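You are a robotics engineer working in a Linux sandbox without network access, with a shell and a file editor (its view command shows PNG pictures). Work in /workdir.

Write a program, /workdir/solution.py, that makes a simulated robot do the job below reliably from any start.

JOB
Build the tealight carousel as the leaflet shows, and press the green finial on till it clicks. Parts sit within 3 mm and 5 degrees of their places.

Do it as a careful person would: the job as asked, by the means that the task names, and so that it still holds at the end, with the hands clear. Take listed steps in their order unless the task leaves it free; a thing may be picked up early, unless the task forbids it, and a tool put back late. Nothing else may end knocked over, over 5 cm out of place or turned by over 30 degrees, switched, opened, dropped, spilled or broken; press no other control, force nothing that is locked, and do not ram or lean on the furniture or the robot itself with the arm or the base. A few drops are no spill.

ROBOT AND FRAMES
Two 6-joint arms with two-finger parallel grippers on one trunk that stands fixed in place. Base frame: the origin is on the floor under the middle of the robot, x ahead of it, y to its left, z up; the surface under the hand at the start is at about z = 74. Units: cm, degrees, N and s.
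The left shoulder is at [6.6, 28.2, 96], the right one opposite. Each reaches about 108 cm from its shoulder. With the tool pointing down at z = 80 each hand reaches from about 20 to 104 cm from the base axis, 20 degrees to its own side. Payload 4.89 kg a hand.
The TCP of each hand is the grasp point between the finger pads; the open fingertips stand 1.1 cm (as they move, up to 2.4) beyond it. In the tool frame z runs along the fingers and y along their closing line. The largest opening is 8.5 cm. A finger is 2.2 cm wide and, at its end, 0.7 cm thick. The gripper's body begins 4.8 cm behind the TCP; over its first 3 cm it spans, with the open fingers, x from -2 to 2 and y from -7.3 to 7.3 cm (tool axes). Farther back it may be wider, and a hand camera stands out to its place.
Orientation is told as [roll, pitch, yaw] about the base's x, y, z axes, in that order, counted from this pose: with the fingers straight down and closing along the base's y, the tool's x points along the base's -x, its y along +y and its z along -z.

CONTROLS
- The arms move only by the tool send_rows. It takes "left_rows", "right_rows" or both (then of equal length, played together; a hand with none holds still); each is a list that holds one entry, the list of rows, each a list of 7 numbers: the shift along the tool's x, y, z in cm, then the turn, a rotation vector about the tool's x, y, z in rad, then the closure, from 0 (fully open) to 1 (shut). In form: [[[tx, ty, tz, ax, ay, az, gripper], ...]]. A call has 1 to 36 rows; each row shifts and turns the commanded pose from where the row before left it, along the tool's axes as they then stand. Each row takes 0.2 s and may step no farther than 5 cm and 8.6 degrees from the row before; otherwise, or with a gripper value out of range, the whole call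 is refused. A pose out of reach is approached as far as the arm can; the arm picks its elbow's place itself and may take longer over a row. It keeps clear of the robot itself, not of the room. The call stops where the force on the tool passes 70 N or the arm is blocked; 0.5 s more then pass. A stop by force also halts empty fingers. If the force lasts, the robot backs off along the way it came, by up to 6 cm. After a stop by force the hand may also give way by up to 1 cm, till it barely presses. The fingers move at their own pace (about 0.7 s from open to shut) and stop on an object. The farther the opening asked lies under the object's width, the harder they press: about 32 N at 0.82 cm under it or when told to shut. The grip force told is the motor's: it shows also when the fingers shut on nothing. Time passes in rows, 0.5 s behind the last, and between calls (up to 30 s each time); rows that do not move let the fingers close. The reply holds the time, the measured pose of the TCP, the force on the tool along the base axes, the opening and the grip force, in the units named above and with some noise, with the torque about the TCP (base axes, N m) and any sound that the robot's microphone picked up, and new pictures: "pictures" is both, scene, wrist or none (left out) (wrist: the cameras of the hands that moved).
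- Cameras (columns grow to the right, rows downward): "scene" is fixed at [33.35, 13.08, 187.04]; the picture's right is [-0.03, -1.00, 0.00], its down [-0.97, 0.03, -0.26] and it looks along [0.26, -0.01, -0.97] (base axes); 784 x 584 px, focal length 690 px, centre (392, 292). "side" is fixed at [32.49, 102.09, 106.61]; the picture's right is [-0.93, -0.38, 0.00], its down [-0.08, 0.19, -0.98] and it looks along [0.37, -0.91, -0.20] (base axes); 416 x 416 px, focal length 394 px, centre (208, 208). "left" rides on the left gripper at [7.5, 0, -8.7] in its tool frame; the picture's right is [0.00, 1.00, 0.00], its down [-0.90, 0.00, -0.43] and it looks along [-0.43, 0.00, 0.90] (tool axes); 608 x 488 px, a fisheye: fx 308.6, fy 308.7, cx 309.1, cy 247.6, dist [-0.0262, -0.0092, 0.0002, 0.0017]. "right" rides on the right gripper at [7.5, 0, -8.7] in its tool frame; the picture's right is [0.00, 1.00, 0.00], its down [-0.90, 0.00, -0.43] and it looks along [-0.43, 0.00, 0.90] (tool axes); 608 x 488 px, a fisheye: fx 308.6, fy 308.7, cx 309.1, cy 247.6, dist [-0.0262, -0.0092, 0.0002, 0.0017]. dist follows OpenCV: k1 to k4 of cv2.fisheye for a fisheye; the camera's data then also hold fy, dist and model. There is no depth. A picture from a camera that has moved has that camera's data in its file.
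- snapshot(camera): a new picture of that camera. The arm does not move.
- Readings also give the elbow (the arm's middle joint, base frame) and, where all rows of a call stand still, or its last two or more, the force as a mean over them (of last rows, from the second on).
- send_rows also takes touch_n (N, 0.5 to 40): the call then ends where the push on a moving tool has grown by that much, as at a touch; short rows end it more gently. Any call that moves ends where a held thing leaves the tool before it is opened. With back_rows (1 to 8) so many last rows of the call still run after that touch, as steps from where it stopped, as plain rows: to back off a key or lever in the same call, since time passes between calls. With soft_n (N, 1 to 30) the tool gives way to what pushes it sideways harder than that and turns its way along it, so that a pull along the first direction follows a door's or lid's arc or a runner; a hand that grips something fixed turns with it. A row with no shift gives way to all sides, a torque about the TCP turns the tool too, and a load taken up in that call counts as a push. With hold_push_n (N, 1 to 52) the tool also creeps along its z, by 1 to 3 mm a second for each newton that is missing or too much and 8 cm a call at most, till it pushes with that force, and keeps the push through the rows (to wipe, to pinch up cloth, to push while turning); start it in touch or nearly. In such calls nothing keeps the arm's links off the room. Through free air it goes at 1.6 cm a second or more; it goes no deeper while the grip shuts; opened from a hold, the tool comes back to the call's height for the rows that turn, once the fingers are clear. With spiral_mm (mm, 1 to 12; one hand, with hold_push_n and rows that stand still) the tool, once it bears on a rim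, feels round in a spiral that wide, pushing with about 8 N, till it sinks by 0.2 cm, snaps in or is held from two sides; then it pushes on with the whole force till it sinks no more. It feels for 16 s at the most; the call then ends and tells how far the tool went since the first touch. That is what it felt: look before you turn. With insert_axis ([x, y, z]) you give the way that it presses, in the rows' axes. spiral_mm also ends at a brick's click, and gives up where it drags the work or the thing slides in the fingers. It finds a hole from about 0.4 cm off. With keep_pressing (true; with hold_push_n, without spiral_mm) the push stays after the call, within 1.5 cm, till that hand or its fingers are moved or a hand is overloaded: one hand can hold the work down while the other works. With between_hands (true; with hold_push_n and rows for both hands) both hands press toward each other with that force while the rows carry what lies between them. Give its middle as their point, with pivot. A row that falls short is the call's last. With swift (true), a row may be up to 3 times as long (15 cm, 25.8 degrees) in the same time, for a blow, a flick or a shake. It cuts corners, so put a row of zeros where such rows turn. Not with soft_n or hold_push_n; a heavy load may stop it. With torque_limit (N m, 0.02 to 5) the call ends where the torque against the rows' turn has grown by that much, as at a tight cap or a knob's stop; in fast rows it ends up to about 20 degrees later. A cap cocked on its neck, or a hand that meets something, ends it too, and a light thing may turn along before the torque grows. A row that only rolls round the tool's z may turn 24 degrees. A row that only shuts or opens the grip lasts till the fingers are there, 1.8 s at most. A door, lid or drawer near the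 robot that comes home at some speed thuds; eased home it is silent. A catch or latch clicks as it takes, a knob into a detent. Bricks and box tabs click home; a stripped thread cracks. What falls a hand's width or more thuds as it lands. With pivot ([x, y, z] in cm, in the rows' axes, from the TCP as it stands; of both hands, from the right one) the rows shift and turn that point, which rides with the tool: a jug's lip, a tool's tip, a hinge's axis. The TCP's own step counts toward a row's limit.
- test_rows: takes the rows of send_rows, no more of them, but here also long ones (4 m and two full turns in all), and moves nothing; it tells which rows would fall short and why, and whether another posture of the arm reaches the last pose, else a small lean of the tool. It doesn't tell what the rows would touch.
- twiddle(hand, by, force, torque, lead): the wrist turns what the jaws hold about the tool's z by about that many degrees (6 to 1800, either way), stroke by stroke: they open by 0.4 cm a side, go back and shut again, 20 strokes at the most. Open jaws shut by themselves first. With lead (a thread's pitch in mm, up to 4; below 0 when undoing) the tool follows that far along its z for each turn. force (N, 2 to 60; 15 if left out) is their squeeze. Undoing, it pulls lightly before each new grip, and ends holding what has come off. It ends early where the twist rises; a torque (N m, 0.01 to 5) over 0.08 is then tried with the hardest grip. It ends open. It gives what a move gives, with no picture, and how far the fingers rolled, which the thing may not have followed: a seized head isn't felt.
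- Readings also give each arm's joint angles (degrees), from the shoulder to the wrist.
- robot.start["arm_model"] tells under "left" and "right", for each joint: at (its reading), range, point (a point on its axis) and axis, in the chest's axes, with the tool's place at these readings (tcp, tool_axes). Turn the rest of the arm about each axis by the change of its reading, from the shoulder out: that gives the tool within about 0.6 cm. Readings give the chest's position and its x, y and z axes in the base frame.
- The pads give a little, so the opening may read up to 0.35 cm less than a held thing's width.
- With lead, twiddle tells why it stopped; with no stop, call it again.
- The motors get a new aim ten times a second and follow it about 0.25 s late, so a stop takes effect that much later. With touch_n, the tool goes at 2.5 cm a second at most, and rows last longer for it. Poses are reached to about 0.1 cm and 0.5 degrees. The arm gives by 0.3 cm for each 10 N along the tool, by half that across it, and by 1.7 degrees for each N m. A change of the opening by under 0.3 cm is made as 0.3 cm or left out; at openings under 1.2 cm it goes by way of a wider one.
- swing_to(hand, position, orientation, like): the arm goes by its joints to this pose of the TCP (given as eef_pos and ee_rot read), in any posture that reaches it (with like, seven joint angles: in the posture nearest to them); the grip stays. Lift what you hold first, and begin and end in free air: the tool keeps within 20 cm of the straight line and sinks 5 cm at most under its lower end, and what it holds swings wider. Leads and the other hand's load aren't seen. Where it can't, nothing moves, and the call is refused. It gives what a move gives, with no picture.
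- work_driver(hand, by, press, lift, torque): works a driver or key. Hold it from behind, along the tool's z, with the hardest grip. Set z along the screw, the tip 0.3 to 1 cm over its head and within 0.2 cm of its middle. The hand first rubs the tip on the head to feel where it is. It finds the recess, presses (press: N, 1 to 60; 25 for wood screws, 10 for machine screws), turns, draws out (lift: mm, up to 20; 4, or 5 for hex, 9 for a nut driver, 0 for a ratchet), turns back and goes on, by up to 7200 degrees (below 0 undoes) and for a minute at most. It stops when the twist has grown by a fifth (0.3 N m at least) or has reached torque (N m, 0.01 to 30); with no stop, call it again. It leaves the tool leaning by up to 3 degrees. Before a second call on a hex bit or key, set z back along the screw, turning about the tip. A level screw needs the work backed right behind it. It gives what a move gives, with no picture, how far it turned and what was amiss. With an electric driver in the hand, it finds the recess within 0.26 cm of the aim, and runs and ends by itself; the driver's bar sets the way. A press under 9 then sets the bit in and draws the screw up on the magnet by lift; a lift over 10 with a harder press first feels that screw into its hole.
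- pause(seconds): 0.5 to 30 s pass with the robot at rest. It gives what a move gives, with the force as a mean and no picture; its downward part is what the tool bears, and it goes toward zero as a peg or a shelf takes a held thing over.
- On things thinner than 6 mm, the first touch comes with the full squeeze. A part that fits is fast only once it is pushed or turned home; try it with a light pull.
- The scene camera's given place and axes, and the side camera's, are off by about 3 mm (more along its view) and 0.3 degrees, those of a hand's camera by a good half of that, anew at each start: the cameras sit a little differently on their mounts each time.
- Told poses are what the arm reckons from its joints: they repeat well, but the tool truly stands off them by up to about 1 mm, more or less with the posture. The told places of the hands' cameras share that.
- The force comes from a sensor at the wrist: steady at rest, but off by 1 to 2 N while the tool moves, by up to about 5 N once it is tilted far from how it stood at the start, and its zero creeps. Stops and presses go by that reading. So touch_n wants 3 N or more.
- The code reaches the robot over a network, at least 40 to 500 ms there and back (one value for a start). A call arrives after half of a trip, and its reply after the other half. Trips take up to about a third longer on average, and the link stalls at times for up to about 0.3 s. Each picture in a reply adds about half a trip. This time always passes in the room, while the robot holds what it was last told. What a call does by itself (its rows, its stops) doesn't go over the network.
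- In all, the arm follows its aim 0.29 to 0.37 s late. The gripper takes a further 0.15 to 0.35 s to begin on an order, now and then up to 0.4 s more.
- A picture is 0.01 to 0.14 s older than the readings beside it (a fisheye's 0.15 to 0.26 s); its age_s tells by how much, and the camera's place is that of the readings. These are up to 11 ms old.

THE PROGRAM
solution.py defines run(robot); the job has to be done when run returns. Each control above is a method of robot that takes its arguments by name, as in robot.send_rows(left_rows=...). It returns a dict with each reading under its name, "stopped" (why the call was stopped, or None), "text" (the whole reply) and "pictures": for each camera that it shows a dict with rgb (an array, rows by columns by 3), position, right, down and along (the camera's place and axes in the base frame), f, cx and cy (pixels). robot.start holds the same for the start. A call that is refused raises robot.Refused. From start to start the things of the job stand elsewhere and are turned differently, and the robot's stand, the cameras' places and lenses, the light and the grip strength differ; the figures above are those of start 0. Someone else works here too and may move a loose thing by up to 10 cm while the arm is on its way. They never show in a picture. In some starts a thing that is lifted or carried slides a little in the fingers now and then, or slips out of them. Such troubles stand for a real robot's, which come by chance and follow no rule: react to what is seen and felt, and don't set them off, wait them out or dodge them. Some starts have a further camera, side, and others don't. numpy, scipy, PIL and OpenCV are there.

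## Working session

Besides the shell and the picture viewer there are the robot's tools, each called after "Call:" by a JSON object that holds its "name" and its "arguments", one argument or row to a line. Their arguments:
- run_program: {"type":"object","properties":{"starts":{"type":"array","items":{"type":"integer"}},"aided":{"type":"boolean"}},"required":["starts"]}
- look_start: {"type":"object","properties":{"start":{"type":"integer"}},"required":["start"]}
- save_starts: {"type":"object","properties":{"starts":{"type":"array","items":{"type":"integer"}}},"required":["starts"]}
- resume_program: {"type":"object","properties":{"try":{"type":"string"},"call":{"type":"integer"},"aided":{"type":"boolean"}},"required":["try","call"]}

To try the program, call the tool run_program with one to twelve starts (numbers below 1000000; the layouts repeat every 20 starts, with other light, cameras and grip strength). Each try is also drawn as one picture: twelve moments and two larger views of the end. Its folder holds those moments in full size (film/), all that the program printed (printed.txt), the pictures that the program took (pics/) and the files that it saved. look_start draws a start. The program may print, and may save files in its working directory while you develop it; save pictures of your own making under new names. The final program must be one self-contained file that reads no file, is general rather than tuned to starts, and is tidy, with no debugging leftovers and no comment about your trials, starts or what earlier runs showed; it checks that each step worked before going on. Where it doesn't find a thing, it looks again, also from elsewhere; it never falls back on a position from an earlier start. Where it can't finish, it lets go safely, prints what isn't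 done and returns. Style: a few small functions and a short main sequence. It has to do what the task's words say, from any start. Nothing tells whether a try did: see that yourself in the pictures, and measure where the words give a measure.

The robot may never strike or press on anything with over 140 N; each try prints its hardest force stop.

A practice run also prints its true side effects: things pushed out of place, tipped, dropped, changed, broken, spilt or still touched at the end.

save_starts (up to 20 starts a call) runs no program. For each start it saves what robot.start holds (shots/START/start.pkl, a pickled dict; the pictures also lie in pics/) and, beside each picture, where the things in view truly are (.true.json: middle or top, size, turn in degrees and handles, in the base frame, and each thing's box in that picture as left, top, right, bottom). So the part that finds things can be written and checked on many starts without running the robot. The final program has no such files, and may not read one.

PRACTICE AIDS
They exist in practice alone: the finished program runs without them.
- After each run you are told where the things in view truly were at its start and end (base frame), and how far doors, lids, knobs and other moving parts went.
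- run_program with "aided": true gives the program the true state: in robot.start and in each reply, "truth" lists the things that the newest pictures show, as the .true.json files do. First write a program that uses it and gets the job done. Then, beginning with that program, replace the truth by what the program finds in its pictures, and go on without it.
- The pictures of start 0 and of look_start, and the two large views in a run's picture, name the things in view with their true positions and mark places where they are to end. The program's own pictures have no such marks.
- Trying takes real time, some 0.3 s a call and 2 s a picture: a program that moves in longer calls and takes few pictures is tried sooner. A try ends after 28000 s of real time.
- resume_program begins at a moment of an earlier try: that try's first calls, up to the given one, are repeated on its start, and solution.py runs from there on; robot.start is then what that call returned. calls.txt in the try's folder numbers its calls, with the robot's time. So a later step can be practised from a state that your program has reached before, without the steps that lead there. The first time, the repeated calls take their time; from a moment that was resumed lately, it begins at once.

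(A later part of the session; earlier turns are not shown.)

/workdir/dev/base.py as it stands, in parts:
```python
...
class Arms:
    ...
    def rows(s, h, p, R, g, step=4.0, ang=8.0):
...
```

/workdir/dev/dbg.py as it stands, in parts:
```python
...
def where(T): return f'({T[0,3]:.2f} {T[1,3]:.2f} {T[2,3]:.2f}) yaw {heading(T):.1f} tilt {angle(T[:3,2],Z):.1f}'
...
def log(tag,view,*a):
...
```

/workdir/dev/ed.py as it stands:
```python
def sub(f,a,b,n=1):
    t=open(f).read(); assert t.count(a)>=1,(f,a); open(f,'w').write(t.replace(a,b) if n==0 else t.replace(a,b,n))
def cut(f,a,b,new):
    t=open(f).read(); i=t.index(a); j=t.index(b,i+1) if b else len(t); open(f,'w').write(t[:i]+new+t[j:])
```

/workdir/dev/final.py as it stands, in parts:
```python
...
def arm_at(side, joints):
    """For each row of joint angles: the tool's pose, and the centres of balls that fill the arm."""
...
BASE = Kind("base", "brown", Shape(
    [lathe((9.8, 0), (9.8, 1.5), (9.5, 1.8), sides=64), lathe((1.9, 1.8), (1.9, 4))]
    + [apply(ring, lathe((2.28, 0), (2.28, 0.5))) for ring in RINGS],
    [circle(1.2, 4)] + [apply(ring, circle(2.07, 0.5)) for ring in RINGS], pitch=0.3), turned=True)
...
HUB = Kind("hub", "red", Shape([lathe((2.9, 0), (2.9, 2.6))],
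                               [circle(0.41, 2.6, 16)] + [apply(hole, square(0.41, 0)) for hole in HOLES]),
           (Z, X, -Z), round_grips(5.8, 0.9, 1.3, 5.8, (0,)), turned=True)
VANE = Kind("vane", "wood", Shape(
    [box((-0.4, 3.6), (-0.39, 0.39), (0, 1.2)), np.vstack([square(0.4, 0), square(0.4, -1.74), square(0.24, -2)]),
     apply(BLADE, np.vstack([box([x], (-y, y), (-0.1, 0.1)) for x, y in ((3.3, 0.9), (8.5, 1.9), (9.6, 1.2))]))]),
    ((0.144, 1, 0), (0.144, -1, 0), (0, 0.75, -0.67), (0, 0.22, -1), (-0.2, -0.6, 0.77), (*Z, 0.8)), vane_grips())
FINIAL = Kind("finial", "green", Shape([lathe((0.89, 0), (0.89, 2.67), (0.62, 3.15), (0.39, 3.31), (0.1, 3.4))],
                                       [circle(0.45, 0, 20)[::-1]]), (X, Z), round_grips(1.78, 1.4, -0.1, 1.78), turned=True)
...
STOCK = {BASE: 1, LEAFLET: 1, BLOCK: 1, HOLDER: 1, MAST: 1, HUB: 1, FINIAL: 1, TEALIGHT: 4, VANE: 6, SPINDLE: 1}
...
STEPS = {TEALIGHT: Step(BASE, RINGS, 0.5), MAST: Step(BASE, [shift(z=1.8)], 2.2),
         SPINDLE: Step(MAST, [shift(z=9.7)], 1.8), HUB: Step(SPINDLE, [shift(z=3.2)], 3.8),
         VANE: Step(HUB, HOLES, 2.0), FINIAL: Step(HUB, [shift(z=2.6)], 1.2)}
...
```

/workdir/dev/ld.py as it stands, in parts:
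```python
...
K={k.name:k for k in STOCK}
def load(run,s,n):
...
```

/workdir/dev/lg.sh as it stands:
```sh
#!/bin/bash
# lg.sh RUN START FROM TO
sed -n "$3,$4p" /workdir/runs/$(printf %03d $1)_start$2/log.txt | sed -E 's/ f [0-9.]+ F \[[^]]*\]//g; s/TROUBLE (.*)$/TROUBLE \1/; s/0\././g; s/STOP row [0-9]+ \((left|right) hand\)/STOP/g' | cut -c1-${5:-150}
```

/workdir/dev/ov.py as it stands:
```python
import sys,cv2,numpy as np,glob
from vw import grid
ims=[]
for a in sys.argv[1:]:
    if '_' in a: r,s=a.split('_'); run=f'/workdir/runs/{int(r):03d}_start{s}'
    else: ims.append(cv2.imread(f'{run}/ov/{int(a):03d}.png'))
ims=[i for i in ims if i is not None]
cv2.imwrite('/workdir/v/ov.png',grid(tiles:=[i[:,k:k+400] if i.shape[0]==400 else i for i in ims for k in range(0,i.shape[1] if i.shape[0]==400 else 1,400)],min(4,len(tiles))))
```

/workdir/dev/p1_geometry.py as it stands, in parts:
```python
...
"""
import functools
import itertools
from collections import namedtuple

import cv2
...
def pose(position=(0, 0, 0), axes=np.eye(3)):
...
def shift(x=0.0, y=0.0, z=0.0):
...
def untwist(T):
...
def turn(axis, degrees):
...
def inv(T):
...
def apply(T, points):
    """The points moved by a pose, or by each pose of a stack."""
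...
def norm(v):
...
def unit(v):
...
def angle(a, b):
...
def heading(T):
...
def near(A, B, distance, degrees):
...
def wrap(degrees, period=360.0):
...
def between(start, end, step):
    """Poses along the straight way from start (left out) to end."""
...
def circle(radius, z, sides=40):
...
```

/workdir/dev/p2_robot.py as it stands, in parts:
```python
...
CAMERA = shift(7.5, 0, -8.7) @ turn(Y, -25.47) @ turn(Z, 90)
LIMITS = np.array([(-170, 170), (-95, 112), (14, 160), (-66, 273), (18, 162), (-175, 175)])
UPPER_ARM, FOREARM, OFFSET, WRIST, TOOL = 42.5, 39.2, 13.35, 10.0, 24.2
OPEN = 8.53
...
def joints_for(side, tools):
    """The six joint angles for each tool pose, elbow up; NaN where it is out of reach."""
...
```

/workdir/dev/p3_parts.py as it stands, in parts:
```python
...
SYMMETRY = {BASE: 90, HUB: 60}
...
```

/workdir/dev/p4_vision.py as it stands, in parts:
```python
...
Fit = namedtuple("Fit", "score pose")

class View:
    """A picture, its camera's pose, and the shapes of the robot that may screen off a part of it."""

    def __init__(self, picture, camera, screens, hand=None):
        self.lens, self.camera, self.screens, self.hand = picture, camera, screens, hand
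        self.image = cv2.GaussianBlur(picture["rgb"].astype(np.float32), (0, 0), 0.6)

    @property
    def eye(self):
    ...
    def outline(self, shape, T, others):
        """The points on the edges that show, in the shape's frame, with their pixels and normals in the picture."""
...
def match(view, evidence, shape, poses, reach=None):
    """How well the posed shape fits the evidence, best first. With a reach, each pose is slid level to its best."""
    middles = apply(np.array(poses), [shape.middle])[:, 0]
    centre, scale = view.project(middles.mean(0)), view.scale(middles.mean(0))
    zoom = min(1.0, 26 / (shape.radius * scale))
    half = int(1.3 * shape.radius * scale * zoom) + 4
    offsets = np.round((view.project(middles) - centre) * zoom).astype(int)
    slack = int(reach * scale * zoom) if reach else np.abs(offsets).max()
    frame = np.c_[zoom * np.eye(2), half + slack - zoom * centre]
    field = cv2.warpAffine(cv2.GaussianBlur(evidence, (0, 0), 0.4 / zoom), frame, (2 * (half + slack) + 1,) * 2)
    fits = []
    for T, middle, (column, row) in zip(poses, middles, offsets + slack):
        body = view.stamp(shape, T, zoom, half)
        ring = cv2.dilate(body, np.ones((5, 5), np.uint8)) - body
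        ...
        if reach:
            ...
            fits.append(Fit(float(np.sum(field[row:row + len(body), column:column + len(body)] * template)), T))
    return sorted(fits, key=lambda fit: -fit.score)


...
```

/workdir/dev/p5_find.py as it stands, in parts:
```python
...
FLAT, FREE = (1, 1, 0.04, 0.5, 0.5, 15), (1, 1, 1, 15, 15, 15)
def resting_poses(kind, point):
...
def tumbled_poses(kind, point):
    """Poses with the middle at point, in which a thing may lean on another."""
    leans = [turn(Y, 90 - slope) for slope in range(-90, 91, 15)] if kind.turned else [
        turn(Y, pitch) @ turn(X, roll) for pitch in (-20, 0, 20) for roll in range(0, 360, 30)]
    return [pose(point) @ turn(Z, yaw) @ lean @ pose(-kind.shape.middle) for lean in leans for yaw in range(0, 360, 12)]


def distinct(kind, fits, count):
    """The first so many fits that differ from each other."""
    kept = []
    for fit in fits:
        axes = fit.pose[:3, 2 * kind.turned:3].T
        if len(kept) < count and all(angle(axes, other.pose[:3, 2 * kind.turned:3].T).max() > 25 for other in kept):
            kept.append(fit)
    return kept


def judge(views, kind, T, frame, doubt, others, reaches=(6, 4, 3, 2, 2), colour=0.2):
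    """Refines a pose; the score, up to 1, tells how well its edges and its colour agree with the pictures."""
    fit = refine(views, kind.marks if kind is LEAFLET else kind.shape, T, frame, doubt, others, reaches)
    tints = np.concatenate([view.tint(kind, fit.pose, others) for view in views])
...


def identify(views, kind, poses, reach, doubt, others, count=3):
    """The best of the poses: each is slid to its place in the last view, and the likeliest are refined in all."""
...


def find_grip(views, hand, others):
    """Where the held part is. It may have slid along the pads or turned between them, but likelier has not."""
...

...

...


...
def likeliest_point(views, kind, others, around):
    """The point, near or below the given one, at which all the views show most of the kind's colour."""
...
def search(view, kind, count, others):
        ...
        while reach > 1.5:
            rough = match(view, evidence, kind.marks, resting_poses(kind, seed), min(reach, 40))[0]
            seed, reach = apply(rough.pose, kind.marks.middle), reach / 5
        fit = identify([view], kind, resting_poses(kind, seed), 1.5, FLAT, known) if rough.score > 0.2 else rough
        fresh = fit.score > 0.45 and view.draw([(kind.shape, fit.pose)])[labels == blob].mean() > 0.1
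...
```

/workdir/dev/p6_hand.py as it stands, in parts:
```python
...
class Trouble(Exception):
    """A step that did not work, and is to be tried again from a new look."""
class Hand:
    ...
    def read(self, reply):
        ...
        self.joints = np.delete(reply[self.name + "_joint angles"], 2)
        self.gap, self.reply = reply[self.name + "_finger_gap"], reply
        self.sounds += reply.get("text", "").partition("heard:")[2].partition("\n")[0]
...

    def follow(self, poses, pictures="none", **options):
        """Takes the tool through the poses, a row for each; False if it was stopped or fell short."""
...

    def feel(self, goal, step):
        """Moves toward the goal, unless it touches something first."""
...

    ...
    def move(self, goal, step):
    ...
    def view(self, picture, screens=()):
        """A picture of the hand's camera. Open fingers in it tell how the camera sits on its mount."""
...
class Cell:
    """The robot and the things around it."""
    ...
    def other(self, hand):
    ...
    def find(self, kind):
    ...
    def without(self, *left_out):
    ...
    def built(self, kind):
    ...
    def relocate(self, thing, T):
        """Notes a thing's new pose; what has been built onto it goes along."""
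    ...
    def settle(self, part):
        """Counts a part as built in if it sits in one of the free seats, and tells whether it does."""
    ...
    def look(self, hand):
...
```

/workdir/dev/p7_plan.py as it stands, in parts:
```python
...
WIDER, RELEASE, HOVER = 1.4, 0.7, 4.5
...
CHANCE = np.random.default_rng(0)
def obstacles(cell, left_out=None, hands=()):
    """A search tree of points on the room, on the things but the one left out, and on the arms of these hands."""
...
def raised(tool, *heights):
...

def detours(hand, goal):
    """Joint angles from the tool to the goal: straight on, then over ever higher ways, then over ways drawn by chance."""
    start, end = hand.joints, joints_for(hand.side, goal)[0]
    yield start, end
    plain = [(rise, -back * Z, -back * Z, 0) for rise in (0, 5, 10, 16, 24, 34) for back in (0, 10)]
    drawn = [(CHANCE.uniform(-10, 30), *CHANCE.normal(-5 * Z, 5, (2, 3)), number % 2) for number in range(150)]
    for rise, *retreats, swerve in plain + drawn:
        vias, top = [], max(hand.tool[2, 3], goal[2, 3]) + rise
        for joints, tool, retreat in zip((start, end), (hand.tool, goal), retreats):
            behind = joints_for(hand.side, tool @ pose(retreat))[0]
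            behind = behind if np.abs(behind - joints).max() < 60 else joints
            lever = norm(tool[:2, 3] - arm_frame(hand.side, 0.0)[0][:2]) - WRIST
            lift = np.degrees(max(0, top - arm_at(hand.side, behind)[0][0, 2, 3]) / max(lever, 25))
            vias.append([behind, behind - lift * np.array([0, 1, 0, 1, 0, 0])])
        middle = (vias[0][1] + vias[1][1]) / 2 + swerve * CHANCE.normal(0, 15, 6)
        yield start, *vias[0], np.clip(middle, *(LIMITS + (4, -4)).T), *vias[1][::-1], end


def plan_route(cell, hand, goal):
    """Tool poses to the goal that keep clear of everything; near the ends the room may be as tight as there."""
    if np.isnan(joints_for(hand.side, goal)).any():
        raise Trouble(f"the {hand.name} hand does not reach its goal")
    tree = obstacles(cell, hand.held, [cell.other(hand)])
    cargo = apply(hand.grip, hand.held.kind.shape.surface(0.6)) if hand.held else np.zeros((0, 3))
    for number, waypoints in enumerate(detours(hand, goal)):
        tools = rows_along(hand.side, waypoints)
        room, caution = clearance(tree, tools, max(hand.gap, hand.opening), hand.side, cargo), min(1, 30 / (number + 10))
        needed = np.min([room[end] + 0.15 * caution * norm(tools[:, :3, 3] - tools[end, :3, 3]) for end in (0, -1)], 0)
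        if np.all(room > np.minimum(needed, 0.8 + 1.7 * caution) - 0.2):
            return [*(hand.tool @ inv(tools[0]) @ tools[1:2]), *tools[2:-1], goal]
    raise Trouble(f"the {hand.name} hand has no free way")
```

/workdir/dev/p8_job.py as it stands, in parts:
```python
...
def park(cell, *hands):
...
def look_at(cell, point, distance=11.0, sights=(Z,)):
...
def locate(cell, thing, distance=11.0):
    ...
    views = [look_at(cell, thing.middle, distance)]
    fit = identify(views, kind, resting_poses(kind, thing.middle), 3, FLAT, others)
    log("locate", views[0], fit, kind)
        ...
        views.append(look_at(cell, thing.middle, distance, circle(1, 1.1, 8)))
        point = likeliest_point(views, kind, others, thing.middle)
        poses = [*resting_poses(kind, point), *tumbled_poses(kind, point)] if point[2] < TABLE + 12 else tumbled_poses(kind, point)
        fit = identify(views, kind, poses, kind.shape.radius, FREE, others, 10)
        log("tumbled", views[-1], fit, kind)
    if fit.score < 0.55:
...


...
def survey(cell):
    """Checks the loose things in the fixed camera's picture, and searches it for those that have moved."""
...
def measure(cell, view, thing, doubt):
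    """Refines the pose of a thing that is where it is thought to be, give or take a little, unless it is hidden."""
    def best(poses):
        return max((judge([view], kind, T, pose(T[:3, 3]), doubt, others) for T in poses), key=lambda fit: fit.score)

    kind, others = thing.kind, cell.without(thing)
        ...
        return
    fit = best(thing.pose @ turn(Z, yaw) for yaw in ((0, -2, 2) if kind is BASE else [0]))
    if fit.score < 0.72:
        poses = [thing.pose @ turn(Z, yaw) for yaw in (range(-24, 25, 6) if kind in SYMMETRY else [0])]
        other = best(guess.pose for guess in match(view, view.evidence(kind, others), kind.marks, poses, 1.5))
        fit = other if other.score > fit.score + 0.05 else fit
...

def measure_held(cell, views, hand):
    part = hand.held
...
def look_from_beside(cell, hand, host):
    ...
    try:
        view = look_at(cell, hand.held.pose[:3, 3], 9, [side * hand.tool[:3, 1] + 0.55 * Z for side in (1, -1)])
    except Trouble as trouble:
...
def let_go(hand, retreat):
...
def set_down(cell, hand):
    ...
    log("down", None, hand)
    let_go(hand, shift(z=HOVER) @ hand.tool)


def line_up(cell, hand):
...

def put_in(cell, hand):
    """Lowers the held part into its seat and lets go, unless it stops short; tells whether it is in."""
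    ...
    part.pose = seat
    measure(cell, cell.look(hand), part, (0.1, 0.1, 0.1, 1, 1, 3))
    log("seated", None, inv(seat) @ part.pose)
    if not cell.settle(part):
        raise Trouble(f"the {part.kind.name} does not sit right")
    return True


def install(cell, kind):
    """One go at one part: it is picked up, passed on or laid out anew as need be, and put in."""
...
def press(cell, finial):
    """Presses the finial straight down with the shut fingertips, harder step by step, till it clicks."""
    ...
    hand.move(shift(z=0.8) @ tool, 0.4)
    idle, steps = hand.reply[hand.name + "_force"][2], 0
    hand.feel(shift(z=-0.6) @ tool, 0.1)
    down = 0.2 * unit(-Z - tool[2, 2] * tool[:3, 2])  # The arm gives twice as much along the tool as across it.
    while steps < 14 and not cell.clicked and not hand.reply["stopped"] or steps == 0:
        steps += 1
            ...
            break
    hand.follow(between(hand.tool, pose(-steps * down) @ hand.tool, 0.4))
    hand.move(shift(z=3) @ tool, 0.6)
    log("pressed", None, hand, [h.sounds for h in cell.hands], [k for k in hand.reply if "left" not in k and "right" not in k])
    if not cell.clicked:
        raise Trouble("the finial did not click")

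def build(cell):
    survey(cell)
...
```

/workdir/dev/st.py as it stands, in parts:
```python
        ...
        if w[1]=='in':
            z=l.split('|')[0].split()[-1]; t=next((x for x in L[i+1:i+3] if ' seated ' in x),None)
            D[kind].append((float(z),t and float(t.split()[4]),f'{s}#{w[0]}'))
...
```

```bash
cd /workdir/dev; python - <<'EOF'
from ed import *
P='p7_plan.py'
sub('p2_robot.py','(-95, 112)','(-54, 112)')
cut(P,'''        vias, top = [], max(''','def plan_route','''        vias, top = [], max(hand.tool[2, 3], goal[2, 3]) + rise
        for joints, tool in zip((start, end), (hand.tool @ pose(retreats[0]), goal @ pose(retreats[1]))):
            lift = max(0, top - tool[2, 3])
            behind, above = joints_for(hand.side, raised(tool, 0, lift))
            behind = behind if np.abs(behind - joints).max() < 60 else joints
            vias.append([behind, above if np.abs(above - behind).max() < 70 else behind - lift * np.array([0, 1, 0, 1, 0, 0])])
        middle = (vias[0][1] + vias[1][1]) / 2 + swerve * CHANCE.normal(0, 15, 6)
        yield np.clip([start, *vias[0], middle, *vias[1][::-1], end], *LIMITS.T)


''')
sub(P,'''        if np.all(room > np.minimum(needed, 0.8 + 1.7 * caution) - 0.2):
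''','''        if np.all(room > np.minimum(needed, 0.8 + 1.7 * caution) - 0.2) and hand.can_follow([*tools[1:-1], goal]):
''')
H='p6_hand.py'
cut(H,'    def follow(','    def feel(','''    def rows(self, poses):
        """The argument that asks for a row to each of the poses."""
        way, closure = [self.tool, *poses], float(np.clip(1 - self.opening / OPEN, 0, 1))
        return {self.name + "_rows": [[[*map(float, untwist(inv(a) @ b)), closure] for a, b in zip(way, way[1:])]]}

    def can_follow(self, poses):
        """Whether the robot itself finds the way within reach and clear of its own body."""
        try:
            return "fall short" not in self.robot.test_rows(**self.rows(poses[::-(len(poses) // 36 + 1)][::-1]))["text"]
        except self.robot.Refused:
            return False

    def follow(self, poses, pictures="none", **options):
        """Takes the tool through the poses, a row for each; False if it was stopped or fell short."""
        for first in range(0, len(poses), 36):
            way, gap = poses[first:first + 36], self.gap
            self.read(self.robot.send_rows(**self.rows(way), pictures=pictures, **options))
            if self.held and ("left the tool" in self.reply["text"] or self.gap < max(self.opening, 0) + 0.07 < gap - 0.07):
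                name, self.held = self.held.kind.name, None
                raise Trouble(f"the {name} slipped out of the {self.name} hand")
            if self.reply["stopped"] or not near(self.tool, way[-1], 1, 3):
                return False
        return True

''')
cut('p5_find.py','def distinct','def judge','''def distinct(kind, fits, count):
    """The first so many fits that differ from each other in their turn or height."""
    def differ(A, B):
        return angle(A[:3, 2 * kind.turned:3].T, B[:3, 2 * kind.turned:3].T).max() > 25 or abs(A[2, 3] - B[2, 3]) > 0.5

    kept = []
    for fit in fits:
        if len(kept) < count and all(differ(fit.pose, other.pose) for other in kept):
            kept.append(fit)
    return kept


''')
J='p8_job.py'
sub(J,'side * hand.tool[:3, 1] + 0.55 * Z','side * hand.tool[:3, 1] + 0.7 * Z')
sub(J,'steps < 14','steps < 20')
EOF
./lg.sh 10 3 167 172; ./lg.sh 10 3 216 236 120; python ov.py 10_3 168 169 218 220 224 225 227 231
```

```text
167 install vane 3 t=878.0
168 locate vane .52 (61.40 -27.23 75.73) yaw -22.4 tilt 39.3
169 tumbled vane .74 (62.04 -25.93 76.16) yaw -31.1 tilt 9.5
170 TROUBLE left t=884.0 gap 1.48 at [ 33.  58. 106.] right t=894.0 gap 8.52 at [ 69. -31.  87.] the vane cannot be reached  
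171 moved [('vane', array([5.4, 17. , 95.9]))]
172 survey {}
216 install vane 5 t=1128.8
217 locate vane .54 (61.70 -27.07 75.25) yaw -22.2 tilt 168.2
218 tumbled vane .60 (61.17 -27.56 77.19) yaw -24.8 tilt 23.1
219 pick 4.7 right w .78 final True tilt 33 in-part 10 at [ 61. -28.  77.]
220 measure vane .61 (61.97 -26.97 77.19) yaw -25.0 tilt 23.0 d [ .8   .58 -.01]
221 missed right t=1161.1 gap 2.16 STOP: touch  
222 TROUBLE left t=1151.0 gap 8.52 at [ 33.  58. 106.] right t=1164.0 gap 2.16 at [ 67. -29.  83.] the right hand did no
223 install vane 5 t=1164.0
224 locate vane .58 (61.46 -26.27 76.79) yaw -31.1 tilt .3
225 tumbled vane .84 (61.96 -26.84 78.22) yaw -26.6 tilt 23.4
226 pick 2.8 right w .78 final True tilt 33 in-part 10 at [ 62. -27.  78.]
227 measure vane .87 (61.98 -26.85 78.20) yaw -26.5 tilt 23.5 d [ .02 -.   -.03]
228 taken right t=1184.5 gap .81 err -.02 .01 .00 | .0 .2 -.4
229 measure base .94 (71.54 13.08 73.95) yaw 84.9 tilt .2 d [.15 .07 .01]
230 measure hub .92 (71.49 13.06 88.71) yaw 84.2 tilt .9 d [-.12 -.    .01]
231 measure base .90 (71.50 13.07 73.96) yaw 84.6 tilt .2 d [-.04 -.02  .01]
232 measure hub .95 (71.48 13.02 88.72) yaw 84.2 tilt .7 d [ .03 -.02  .  ]
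233 side hub .92 (71.42 12.79 88.53) yaw 84.2 tilt .7 d [-.06 -.23 -.2 ]
234 held vane .81 d -.02 -.03 -.01 | -.3 3.3 .3
235 in right t=1222.1 gap .81 STOP: touch  -.03 -.03 .06 | -.2 -.0 -.2
236 measure vane .93 (7.02 14.15 91.31) yaw 143.8 tilt 1.6 d [ .02  .1  -.22]
```

View /workdir/v/ov.png

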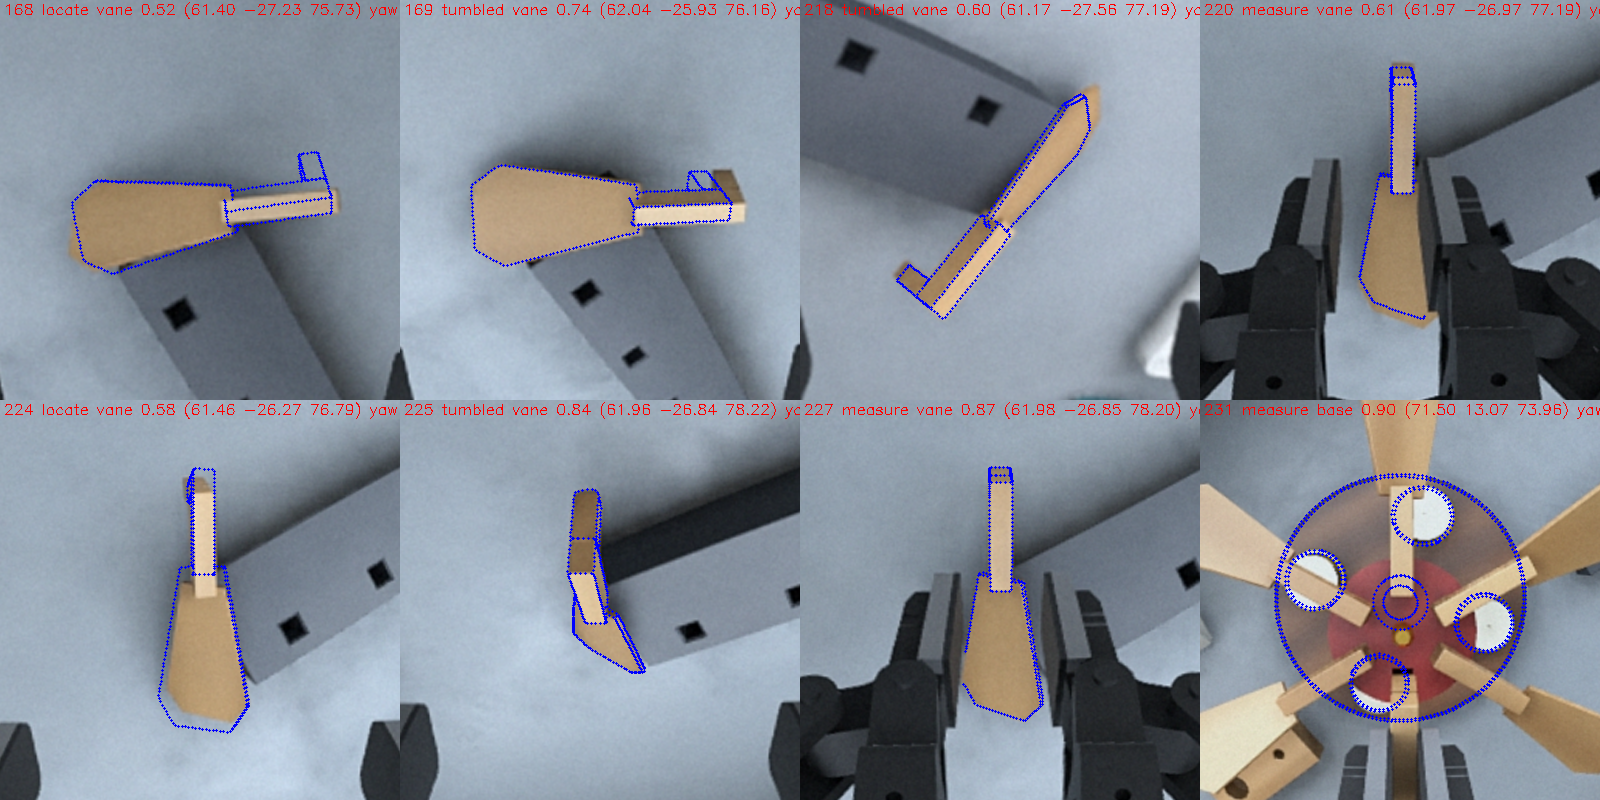

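```bash
cd /workdir/dev; grep -n "match(" p*.py | cut -c1-170; python - <<'EOF'
from ed import *
V='p4_vision.py'; F='p5_find.py'; J='p8_job.py'
sub(V,'''    """How well the posed shape fits the evidence, best first. With a reach, each pose is slid level to its best."""''','''    """How well the shape fits the evidence in each pose. With a reach, each is slid level to its best place."""''')
sub(V,'''    return sorted(fits, key=lambda fit: -fit.score)
''','''    return fits
''')
sub(V,'''class View:''','''def best(fits):
    return max(fits, key=lambda fit: fit.score)


class View:''')
sub(F,'''    for fit in fits:
        if len(kept)''','''    for fit in sorted(fits, key=lambda fit: -fit.score):
        if len(kept)''')
sub(F,'The first so many fits','The best so many fits')
cut(F,'def identify','def find_grip','''def triangulate(views, kind, fits):
    """One fit from those that two views have of a thing in the same turn."""
    rays = [unit(apply(fit.pose, kind.marks.middle) - view.eye) for view, fit in zip(views, fits)]
    lengths = np.linalg.lstsq(np.c_[rays[0], -rays[1]], views[1].eye - views[0].eye)[0]
    one, two = (view.eye + length * ray for view, length, ray in zip(views, lengths, rays))
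    T = pose((one + two) / 2 - apply(fits[0].pose, kind.marks.middle)) @ fits[0].pose
    return Fit((fits[0].score + fits[1].score) / 2 - 0.1 * norm(one - two), T)


def identify(views, kind, poses, reach, others):
    """The best of the poses, slid to its place and refined: on the table with one view, anywhere with two."""
    evidence = [view.evidence(kind, others) for view in views]
    matches = [match(view, field, kind.marks, poses, reach) for view, field in zip(views, evidence)]
    if len(views) == 1:
        guesses, doubt = distinct(kind, matches[0], 3), FLAT
    else:
        guesses, doubt = distinct(kind, [triangulate(views, kind, pair) for pair in zip(*matches)], 10), FREE
    guesses = [T @ turn(Z, yaw) for _, T in guesses for yaw in range(0, SYMMETRY.get(kind, 1) if T[2, 2] > 0.9 else 1, 8)]
    reaches = (6, 4, 3, 2, 2) if "dist" in views[0].lens or kind.shape.radius > 12 else (3, 2, 1.5)
    fits = [judge(views, kind, T, pose(apply(T, kind.shape.middle)), doubt, others, reaches, 0.5) for T in guesses]
    return best(Fit(0.7 * score + 0.3 * match(views[0], evidence[0], kind.marks, [T])[0].score - 0.08 * (T[2, 2] < -0.5), T)
                for score, T in fits)


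''')
sub(F,'rough = match(view, evidence, kind.marks, resting_poses(kind, seed), min(reach, 40))[0]','rough = best(match(view, evidence, kind.marks, resting_poses(kind, seed), min(reach, 40)))')
sub(F,'resting_poses(kind, seed), 1.5, FLAT, known)','resting_poses(kind, seed), 1.5, known)')
sub(J,'resting_poses(kind, thing.middle), 3, FLAT, others)','resting_poses(kind, thing.middle), 3, others)')
cut(J,'        point = likeliest_point','        log("tumbled"','''        point = likeliest_point(views, kind, others, thing.middle)
        fit = identify(views, kind, tumbled_poses(kind, point), kind.shape.radius, others)
''')
sub(J,'log("tumbled", views[-1], fit, kind)','log("tumbled", views, fit, kind)')
sub(J,'''    def best(poses):
        return max((judge([view], kind, T, pose(T[:3, 3]), doubt, others) for T in poses), key=lambda fit: fit.score)
''','''    def refined(poses):
        return best(judge([view], kind, T, pose(T[:3, 3]), doubt, others) for T in poses)
''')
sub(J,'fit = best(thing.pose @ turn','fit = refined(thing.pose @ turn')
sub(J,'other = best(guess.pose for','other = refined(guess.pose for')
sub(F,'''    """Poses with the middle at point, in which a thing may lean on another."""''','''    """Poses with the middle at point, in which a thing may lie or lean on another."""''')
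sub(F,'for pitch in (-20, 0, 20) for roll','for pitch in range(-30, 31, 15) for roll')
EOF
cat > t11.py <<'EOF'
from ld import *
from dbg import where,crop
import time,vw
ims=[]
for f in sorted(glob.glob('../runs/0[01][09]_start*/log.txt')):
    r,s=int(f.split('/')[2][:3]),int(f.split('start')[1].split('/')[0]); L=open(f).read().split('\n')
    for l in L:
        w=l.split()
        if len(w)>3 and w[1]=='tumbled':
            n=int(w[0]); c,v2,h=load(r,s,n); v1=load(r,s,n-1)[1]; kind=K[w[2]]
            p=np.array([float(x) for x in l.split('(')[1].split(')')[0].split()])
            th=min((t for t in c.things if t.kind is kind),key=lambda t:norm(t.pose[:3,3]-p)); o=c.without(th); t=time.time()
            pt=likeliest_point([v1,v2],kind,o,th.middle); fit=identify([v1,v2],kind,tumbled_poses(kind,pt),kind.shape.radius,o)
            print(r,s,l[:70],'->',f'{fit.score:.2f}',where(fit.pose),f'{time.time()-t:.0f}s',flush=True)
EOF
OMP_NUM_THREADS=1 python t11.py
```

```text
p4_vision.py:152:def match(view, evidence, shape, poses, reach=None):
p5_find.py:46:    guesses = [fit.pose for fit in distinct(kind, match(views[-1], evidence, kind.marks, poses, reach), count)]
p5_find.py:50:    outlines = [match(views[-1], evidence, kind.marks, [fit.pose])[0].score for fit in fits]
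p5_find.py:64:    guesses = sorted(match(views[-1], views[-1].evidence(kind, others), kind.shape, slides), key=merit, reverse=True)
p5_find.py:93:    if match(view, view.evidence(thing.kind, others), marks, [thing.pose], 1.5)[0].score > 0.35:
p5_find.py:122:            rough = match(view, evidence, kind.marks, resting_poses(kind, seed), min(reach, 40))[0]
p8_job.py:124:        other = best(guess.pose for guess in match(view, view.evidence(kind, others), kind.marks, poses, 1.5))
9 0 47 tumbled tealight 0.89 (75.36 25.73 74.12) yaw 25.5 tilt 2.1 -> 0.90 (75.36 25.73 74.13) yaw 2.8 tilt 2.0 1s
9 2 248 tumbled finial 0.01 (8.97 14.80 80.44) yaw 84.0 tilt 105.0 -> -0.06 (6.33 12.06 80.54) yaw -138.0 tilt 90.0 1s
9 3 208 tumbled vane 0.86 (61.96 -26.95 78.13) yaw -24.8 tilt 21.5 -> 0.87 (61.96 -26.95 78.13) yaw -24.8 tilt 21.5 4s
9 4 215 tumbled finial 0.96 (75.37 -13.41 74.78) yaw -68.7 tilt 89.8 -> 0.96 (75.38 -13.41 74.79) yaw 170.9 tilt 89.9 1s
10 10 199 tumbled finial 0.93 (61.94 -8.13 74.87) yaw 38.8 tilt 88.3 -> 0.94 (61.95 -8.13 74.86) yaw -2.6 tilt 88.4 1s
10 3 45 tumbled tealight 0.90 (56.50 34.36 74.03) yaw -2.5 tilt 8.8 -> 0.90 (56.52 34.33 73.99) yaw -21.9 tilt 7.8 1s
10 3 169 tumbled vane 0.74 (62.04 -25.93 76.16) yaw -31.1 tilt 9.5 -> 0.89 (61.95 -26.89 78.03) yaw -24.9 tilt 21.0 4s
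10 3 218 tumbled vane 0.60 (61.17 -27.56 77.19) yaw -24.8 tilt 23.1 -> 0.86 (61.89 -26.91 78.10) yaw -24.9 tilt 21.7 4s
10 3 225 tumbled vane 0.84 (61.96 -26.84 78.22) yaw -26.6 tilt 23.4 -> 0.85 (61.96 -26.84 78.22) yaw -26.5 tilt 23.4 4s
```

```bash
cd /workdir/dev; python - <<'EOF'
from ed import *
P='p7_plan.py'; J='p8_job.py'
cut(P,'def detours','def plan_route','''def detours(hand, goal):
    """Joint angles from the tool to the goal: straight on, then by ever higher ways, then by ways drawn by chance."""
    def joints_near(tool, joints, otherwise):
        found = joints_for(hand.side, tool)[0]
        return found if np.abs(found - joints).max() < 70 else otherwise

    start, end = hand.joints, joints_for(hand.side, goal)[0]
    yield start, end
    bends = [(0 * Z, 0 * Z), (-10 * Z, 0 * Z)] + [(0 * Z, swerve) for swerve in circle(12, 0, 4) if hand.held]
    plain = [(rise, back, back, swerve) for rise in (0, 3, 6, 10, 16, 24, 34) for back, swerve in bends]
    drawn = [(CHANCE.uniform(-10, 30), *CHANCE.normal([-5 * Z, -5 * Z, 0 * Z], [[5], [5], [12]])) for _ in range(120)]
    for rise, *retreats, swerve in plain + drawn:
        vias, top = [], max(hand.tool[2, 3], goal[2, 3]) + rise
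        for joints, tool in zip((start, end), (hand.tool @ pose(retreats[0]), goal @ pose(retreats[1]))):
            behind, lift = joints_near(tool, joints, joints), max(0, top - tool[2, 3])
            vias.append([behind, joints_near(shift(z=lift) @ tool, behind, behind - lift * np.array([0, 1, 0, 1, 0, 0]))])
        middle = (vias[0][1] + vias[1][1]) / 2
        middle = joints_near(pose(swerve) @ arm_at(hand.side, middle)[0][0], middle, middle)
        yield np.clip([start, *vias[0], middle, *vias[1][::-1], end], *LIMITS.T)


''')
sub(P,'min(1, 30 / (number + 10))','min(1, (42 / (number + 1)) ** 1.5)')
sub(P,'''    tree = obstacles(cell, hand.held, [cell.other(hand)])
    cargo''','''    tree = obstacles(cell, hand.held, [cell.other(hand)])
    cargo''')
sub(J,'''    let_go(hand, shift(z=HOVER) @ hand.tool)
    part.pose = seat
''','''    if part.kind is VANE:
        seat = square_rotor(cell, hand) @ seat
    let_go(hand, shift(z=HOVER) @ hand.tool)
    part.pose = seat
''')
sub(J,'def put_in(','''def square_rotor(cell, hand):
    """Turns the hub by the vane in it till it stands to the rings as in the leaflet; returns that turn."""
    hub = cell.find(HUB)
    drift = wrap(heading(hub.pose) - heading(cell.find(BASE).pose), 30)
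    change = hub.pose @ turn(Z, -drift * (abs(drift) > 2)) @ inv(hub.pose)
    hand.move(change @ hand.tool, 0.2)
    cell.relocate(hub, change @ hub.pose)
    return change


def put_in(''')
cut(J,'    idle, steps =','    hand.follow(between(hand.tool, pose(-steps','''    idle = hand.force[2]
    hand.feel(shift(z=-0.6) @ tool, 0.1)
    down = 0.2 * unit(-Z - tool[2, 2] * tool[:3, 2])  # The arm gives twice as much along the tool as across it.
    for steps in range(1, 21):
        hand.follow([pose(down) @ hand.tool])
        log("press", None, hand, inv(tool) @ hand.tool, cell.clicked)
        if cell.clicked or hand.reply["stopped"] or hand.force[2] - idle > 54:
            break
''')
sub(J,'''    log("pressed", None, hand, [h.sounds for h in cell.hands], [k for k in hand.reply if "left" not in k and "right" not in k])
''','''    log("pressed", None, hand, [h.sounds for h in cell.hands])
''')
sub('p6_hand.py','''self.gap, self.reply = reply[self.name + "_finger_gap"], reply''','''self.gap, self.force, self.reply = reply[self.name + "_finger_gap"], reply[self.name + "_force"], reply''')
cut(J,'def build',None,'''def inspect(cell):
    """Looks the carousel over from above; a part that is not in its place counts as loose again."""
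    parts = [part for kind in STEPS for part in cell.built(kind)]
    if not parts:
        return
    view = look_at(cell, np.r_[cell.find(BASE).middle[:2], parts[-1].middle[2]], 12)
    measure(cell, view, cell.find(BASE), (0.3, 0.3, 0.03, 0.05, 0.05, 3))
    for part in parts:
        shown = [len(view.outline(*part.figure, others)[0]) for others in (cell.without(part), ())]
        if shown[0] > 0.6 * shown[1] and not (part.kind is FINIAL and cell.clicked):
            check_seating(cell, view, part)


def empty_hands(cell):
    for hand in cell.hands:
        if hand.held:
            set_down(cell, hand)


# ---------------------------------------------------------------- the job

def build(cell):
    """Takes stock of what is done, and does the rest in the leaflet's order."""
    survey(cell)
    empty_hands(cell)
    inspect(cell)
    for kind in STEPS:
        while len(cell.built(kind)) < STOCK[kind]:
            install(cell, kind)
            for hand in cell.hands:
                hand.whim = 0.0
    if not cell.clicked:
        press(cell, cell.find(FINIAL))
    inspect(cell)


def withdraw(cell):
    empty_hands(cell)
    park(cell, *cell.hands)


def persist(cell, work, tries):
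    """Takes the work up again after each trouble, till there have been so many with no part put in between."""
    failures = collections.Counter()
    while max(failures.values(), default=0) < tries:
        try:
            return work(cell)
        except (Trouble, cell.robot.Refused) as trouble:
            print(f"Trouble: {trouble}.")
            log("TROUBLE", None, trouble, *cell.hands)
            failures[sum(thing.host is not None for thing in cell.things)] += 1
            for hand in cell.hands:
                hand.whim += 0.4


def run(robot):
    cell = Cell(robot)
    persist(cell, build, 10)
    persist(cell, withdraw, 4)
    undone = [f"{STOCK[kind] - len(cell.built(kind))} x {kind.name}" for kind in STEPS if len(cell.built(kind)) < STOCK[kind]]
    undone += ["the finial's click"] * (not cell.clicked)
    print("Not done: " + ", ".join(undone) if undone else "The carousel is built, and the finial has clicked on.")
''')
sub(J,'''    measure(cell, cell.look(hand), part, (0.1, 0.1, 0.1, 1, 1, 3))
    log("seated", None, inv(seat) @ part.pose)
    if not cell.settle(part):
        raise Trouble(f"the {part.kind.name} does not sit right")
    return True
''','''    check_seating(cell, cell.look(hand), part)
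    log("seated", None, inv(seat) @ part.pose)
    return True
''')
sub(J,'''def measure_held''','''def check_seating(cell, view, part):
    part.host = None
    measure(cell, view, part, (0.1, 0.1, 0.1, 1, 1, 8 if part.kind is HUB else 3))
    if not cell.settle(part):
        raise Trouble(f"the {part.kind.name} does not sit right")


def measure_held''')
sub('p1_geometry.py','''import functools
import itertools
from collections import namedtuple
''','''import functools
import itertools
from collections import Counter, namedtuple
''')
sub(J,'collections.Counter()','Counter()')
sub(J,'persist(cell, build, 10)','persist(cell, build, 10)')
sub('st.py',"L[i+1:i+3]","L[i+1:i+3]")
EOF
python build.py dev; python build.py; python -c "import final"; cat ../solution.py
```

```text
1559 lines; longest 136
import sys; sys.path.insert(0,'/workdir/dev')
from p8_job import *
```

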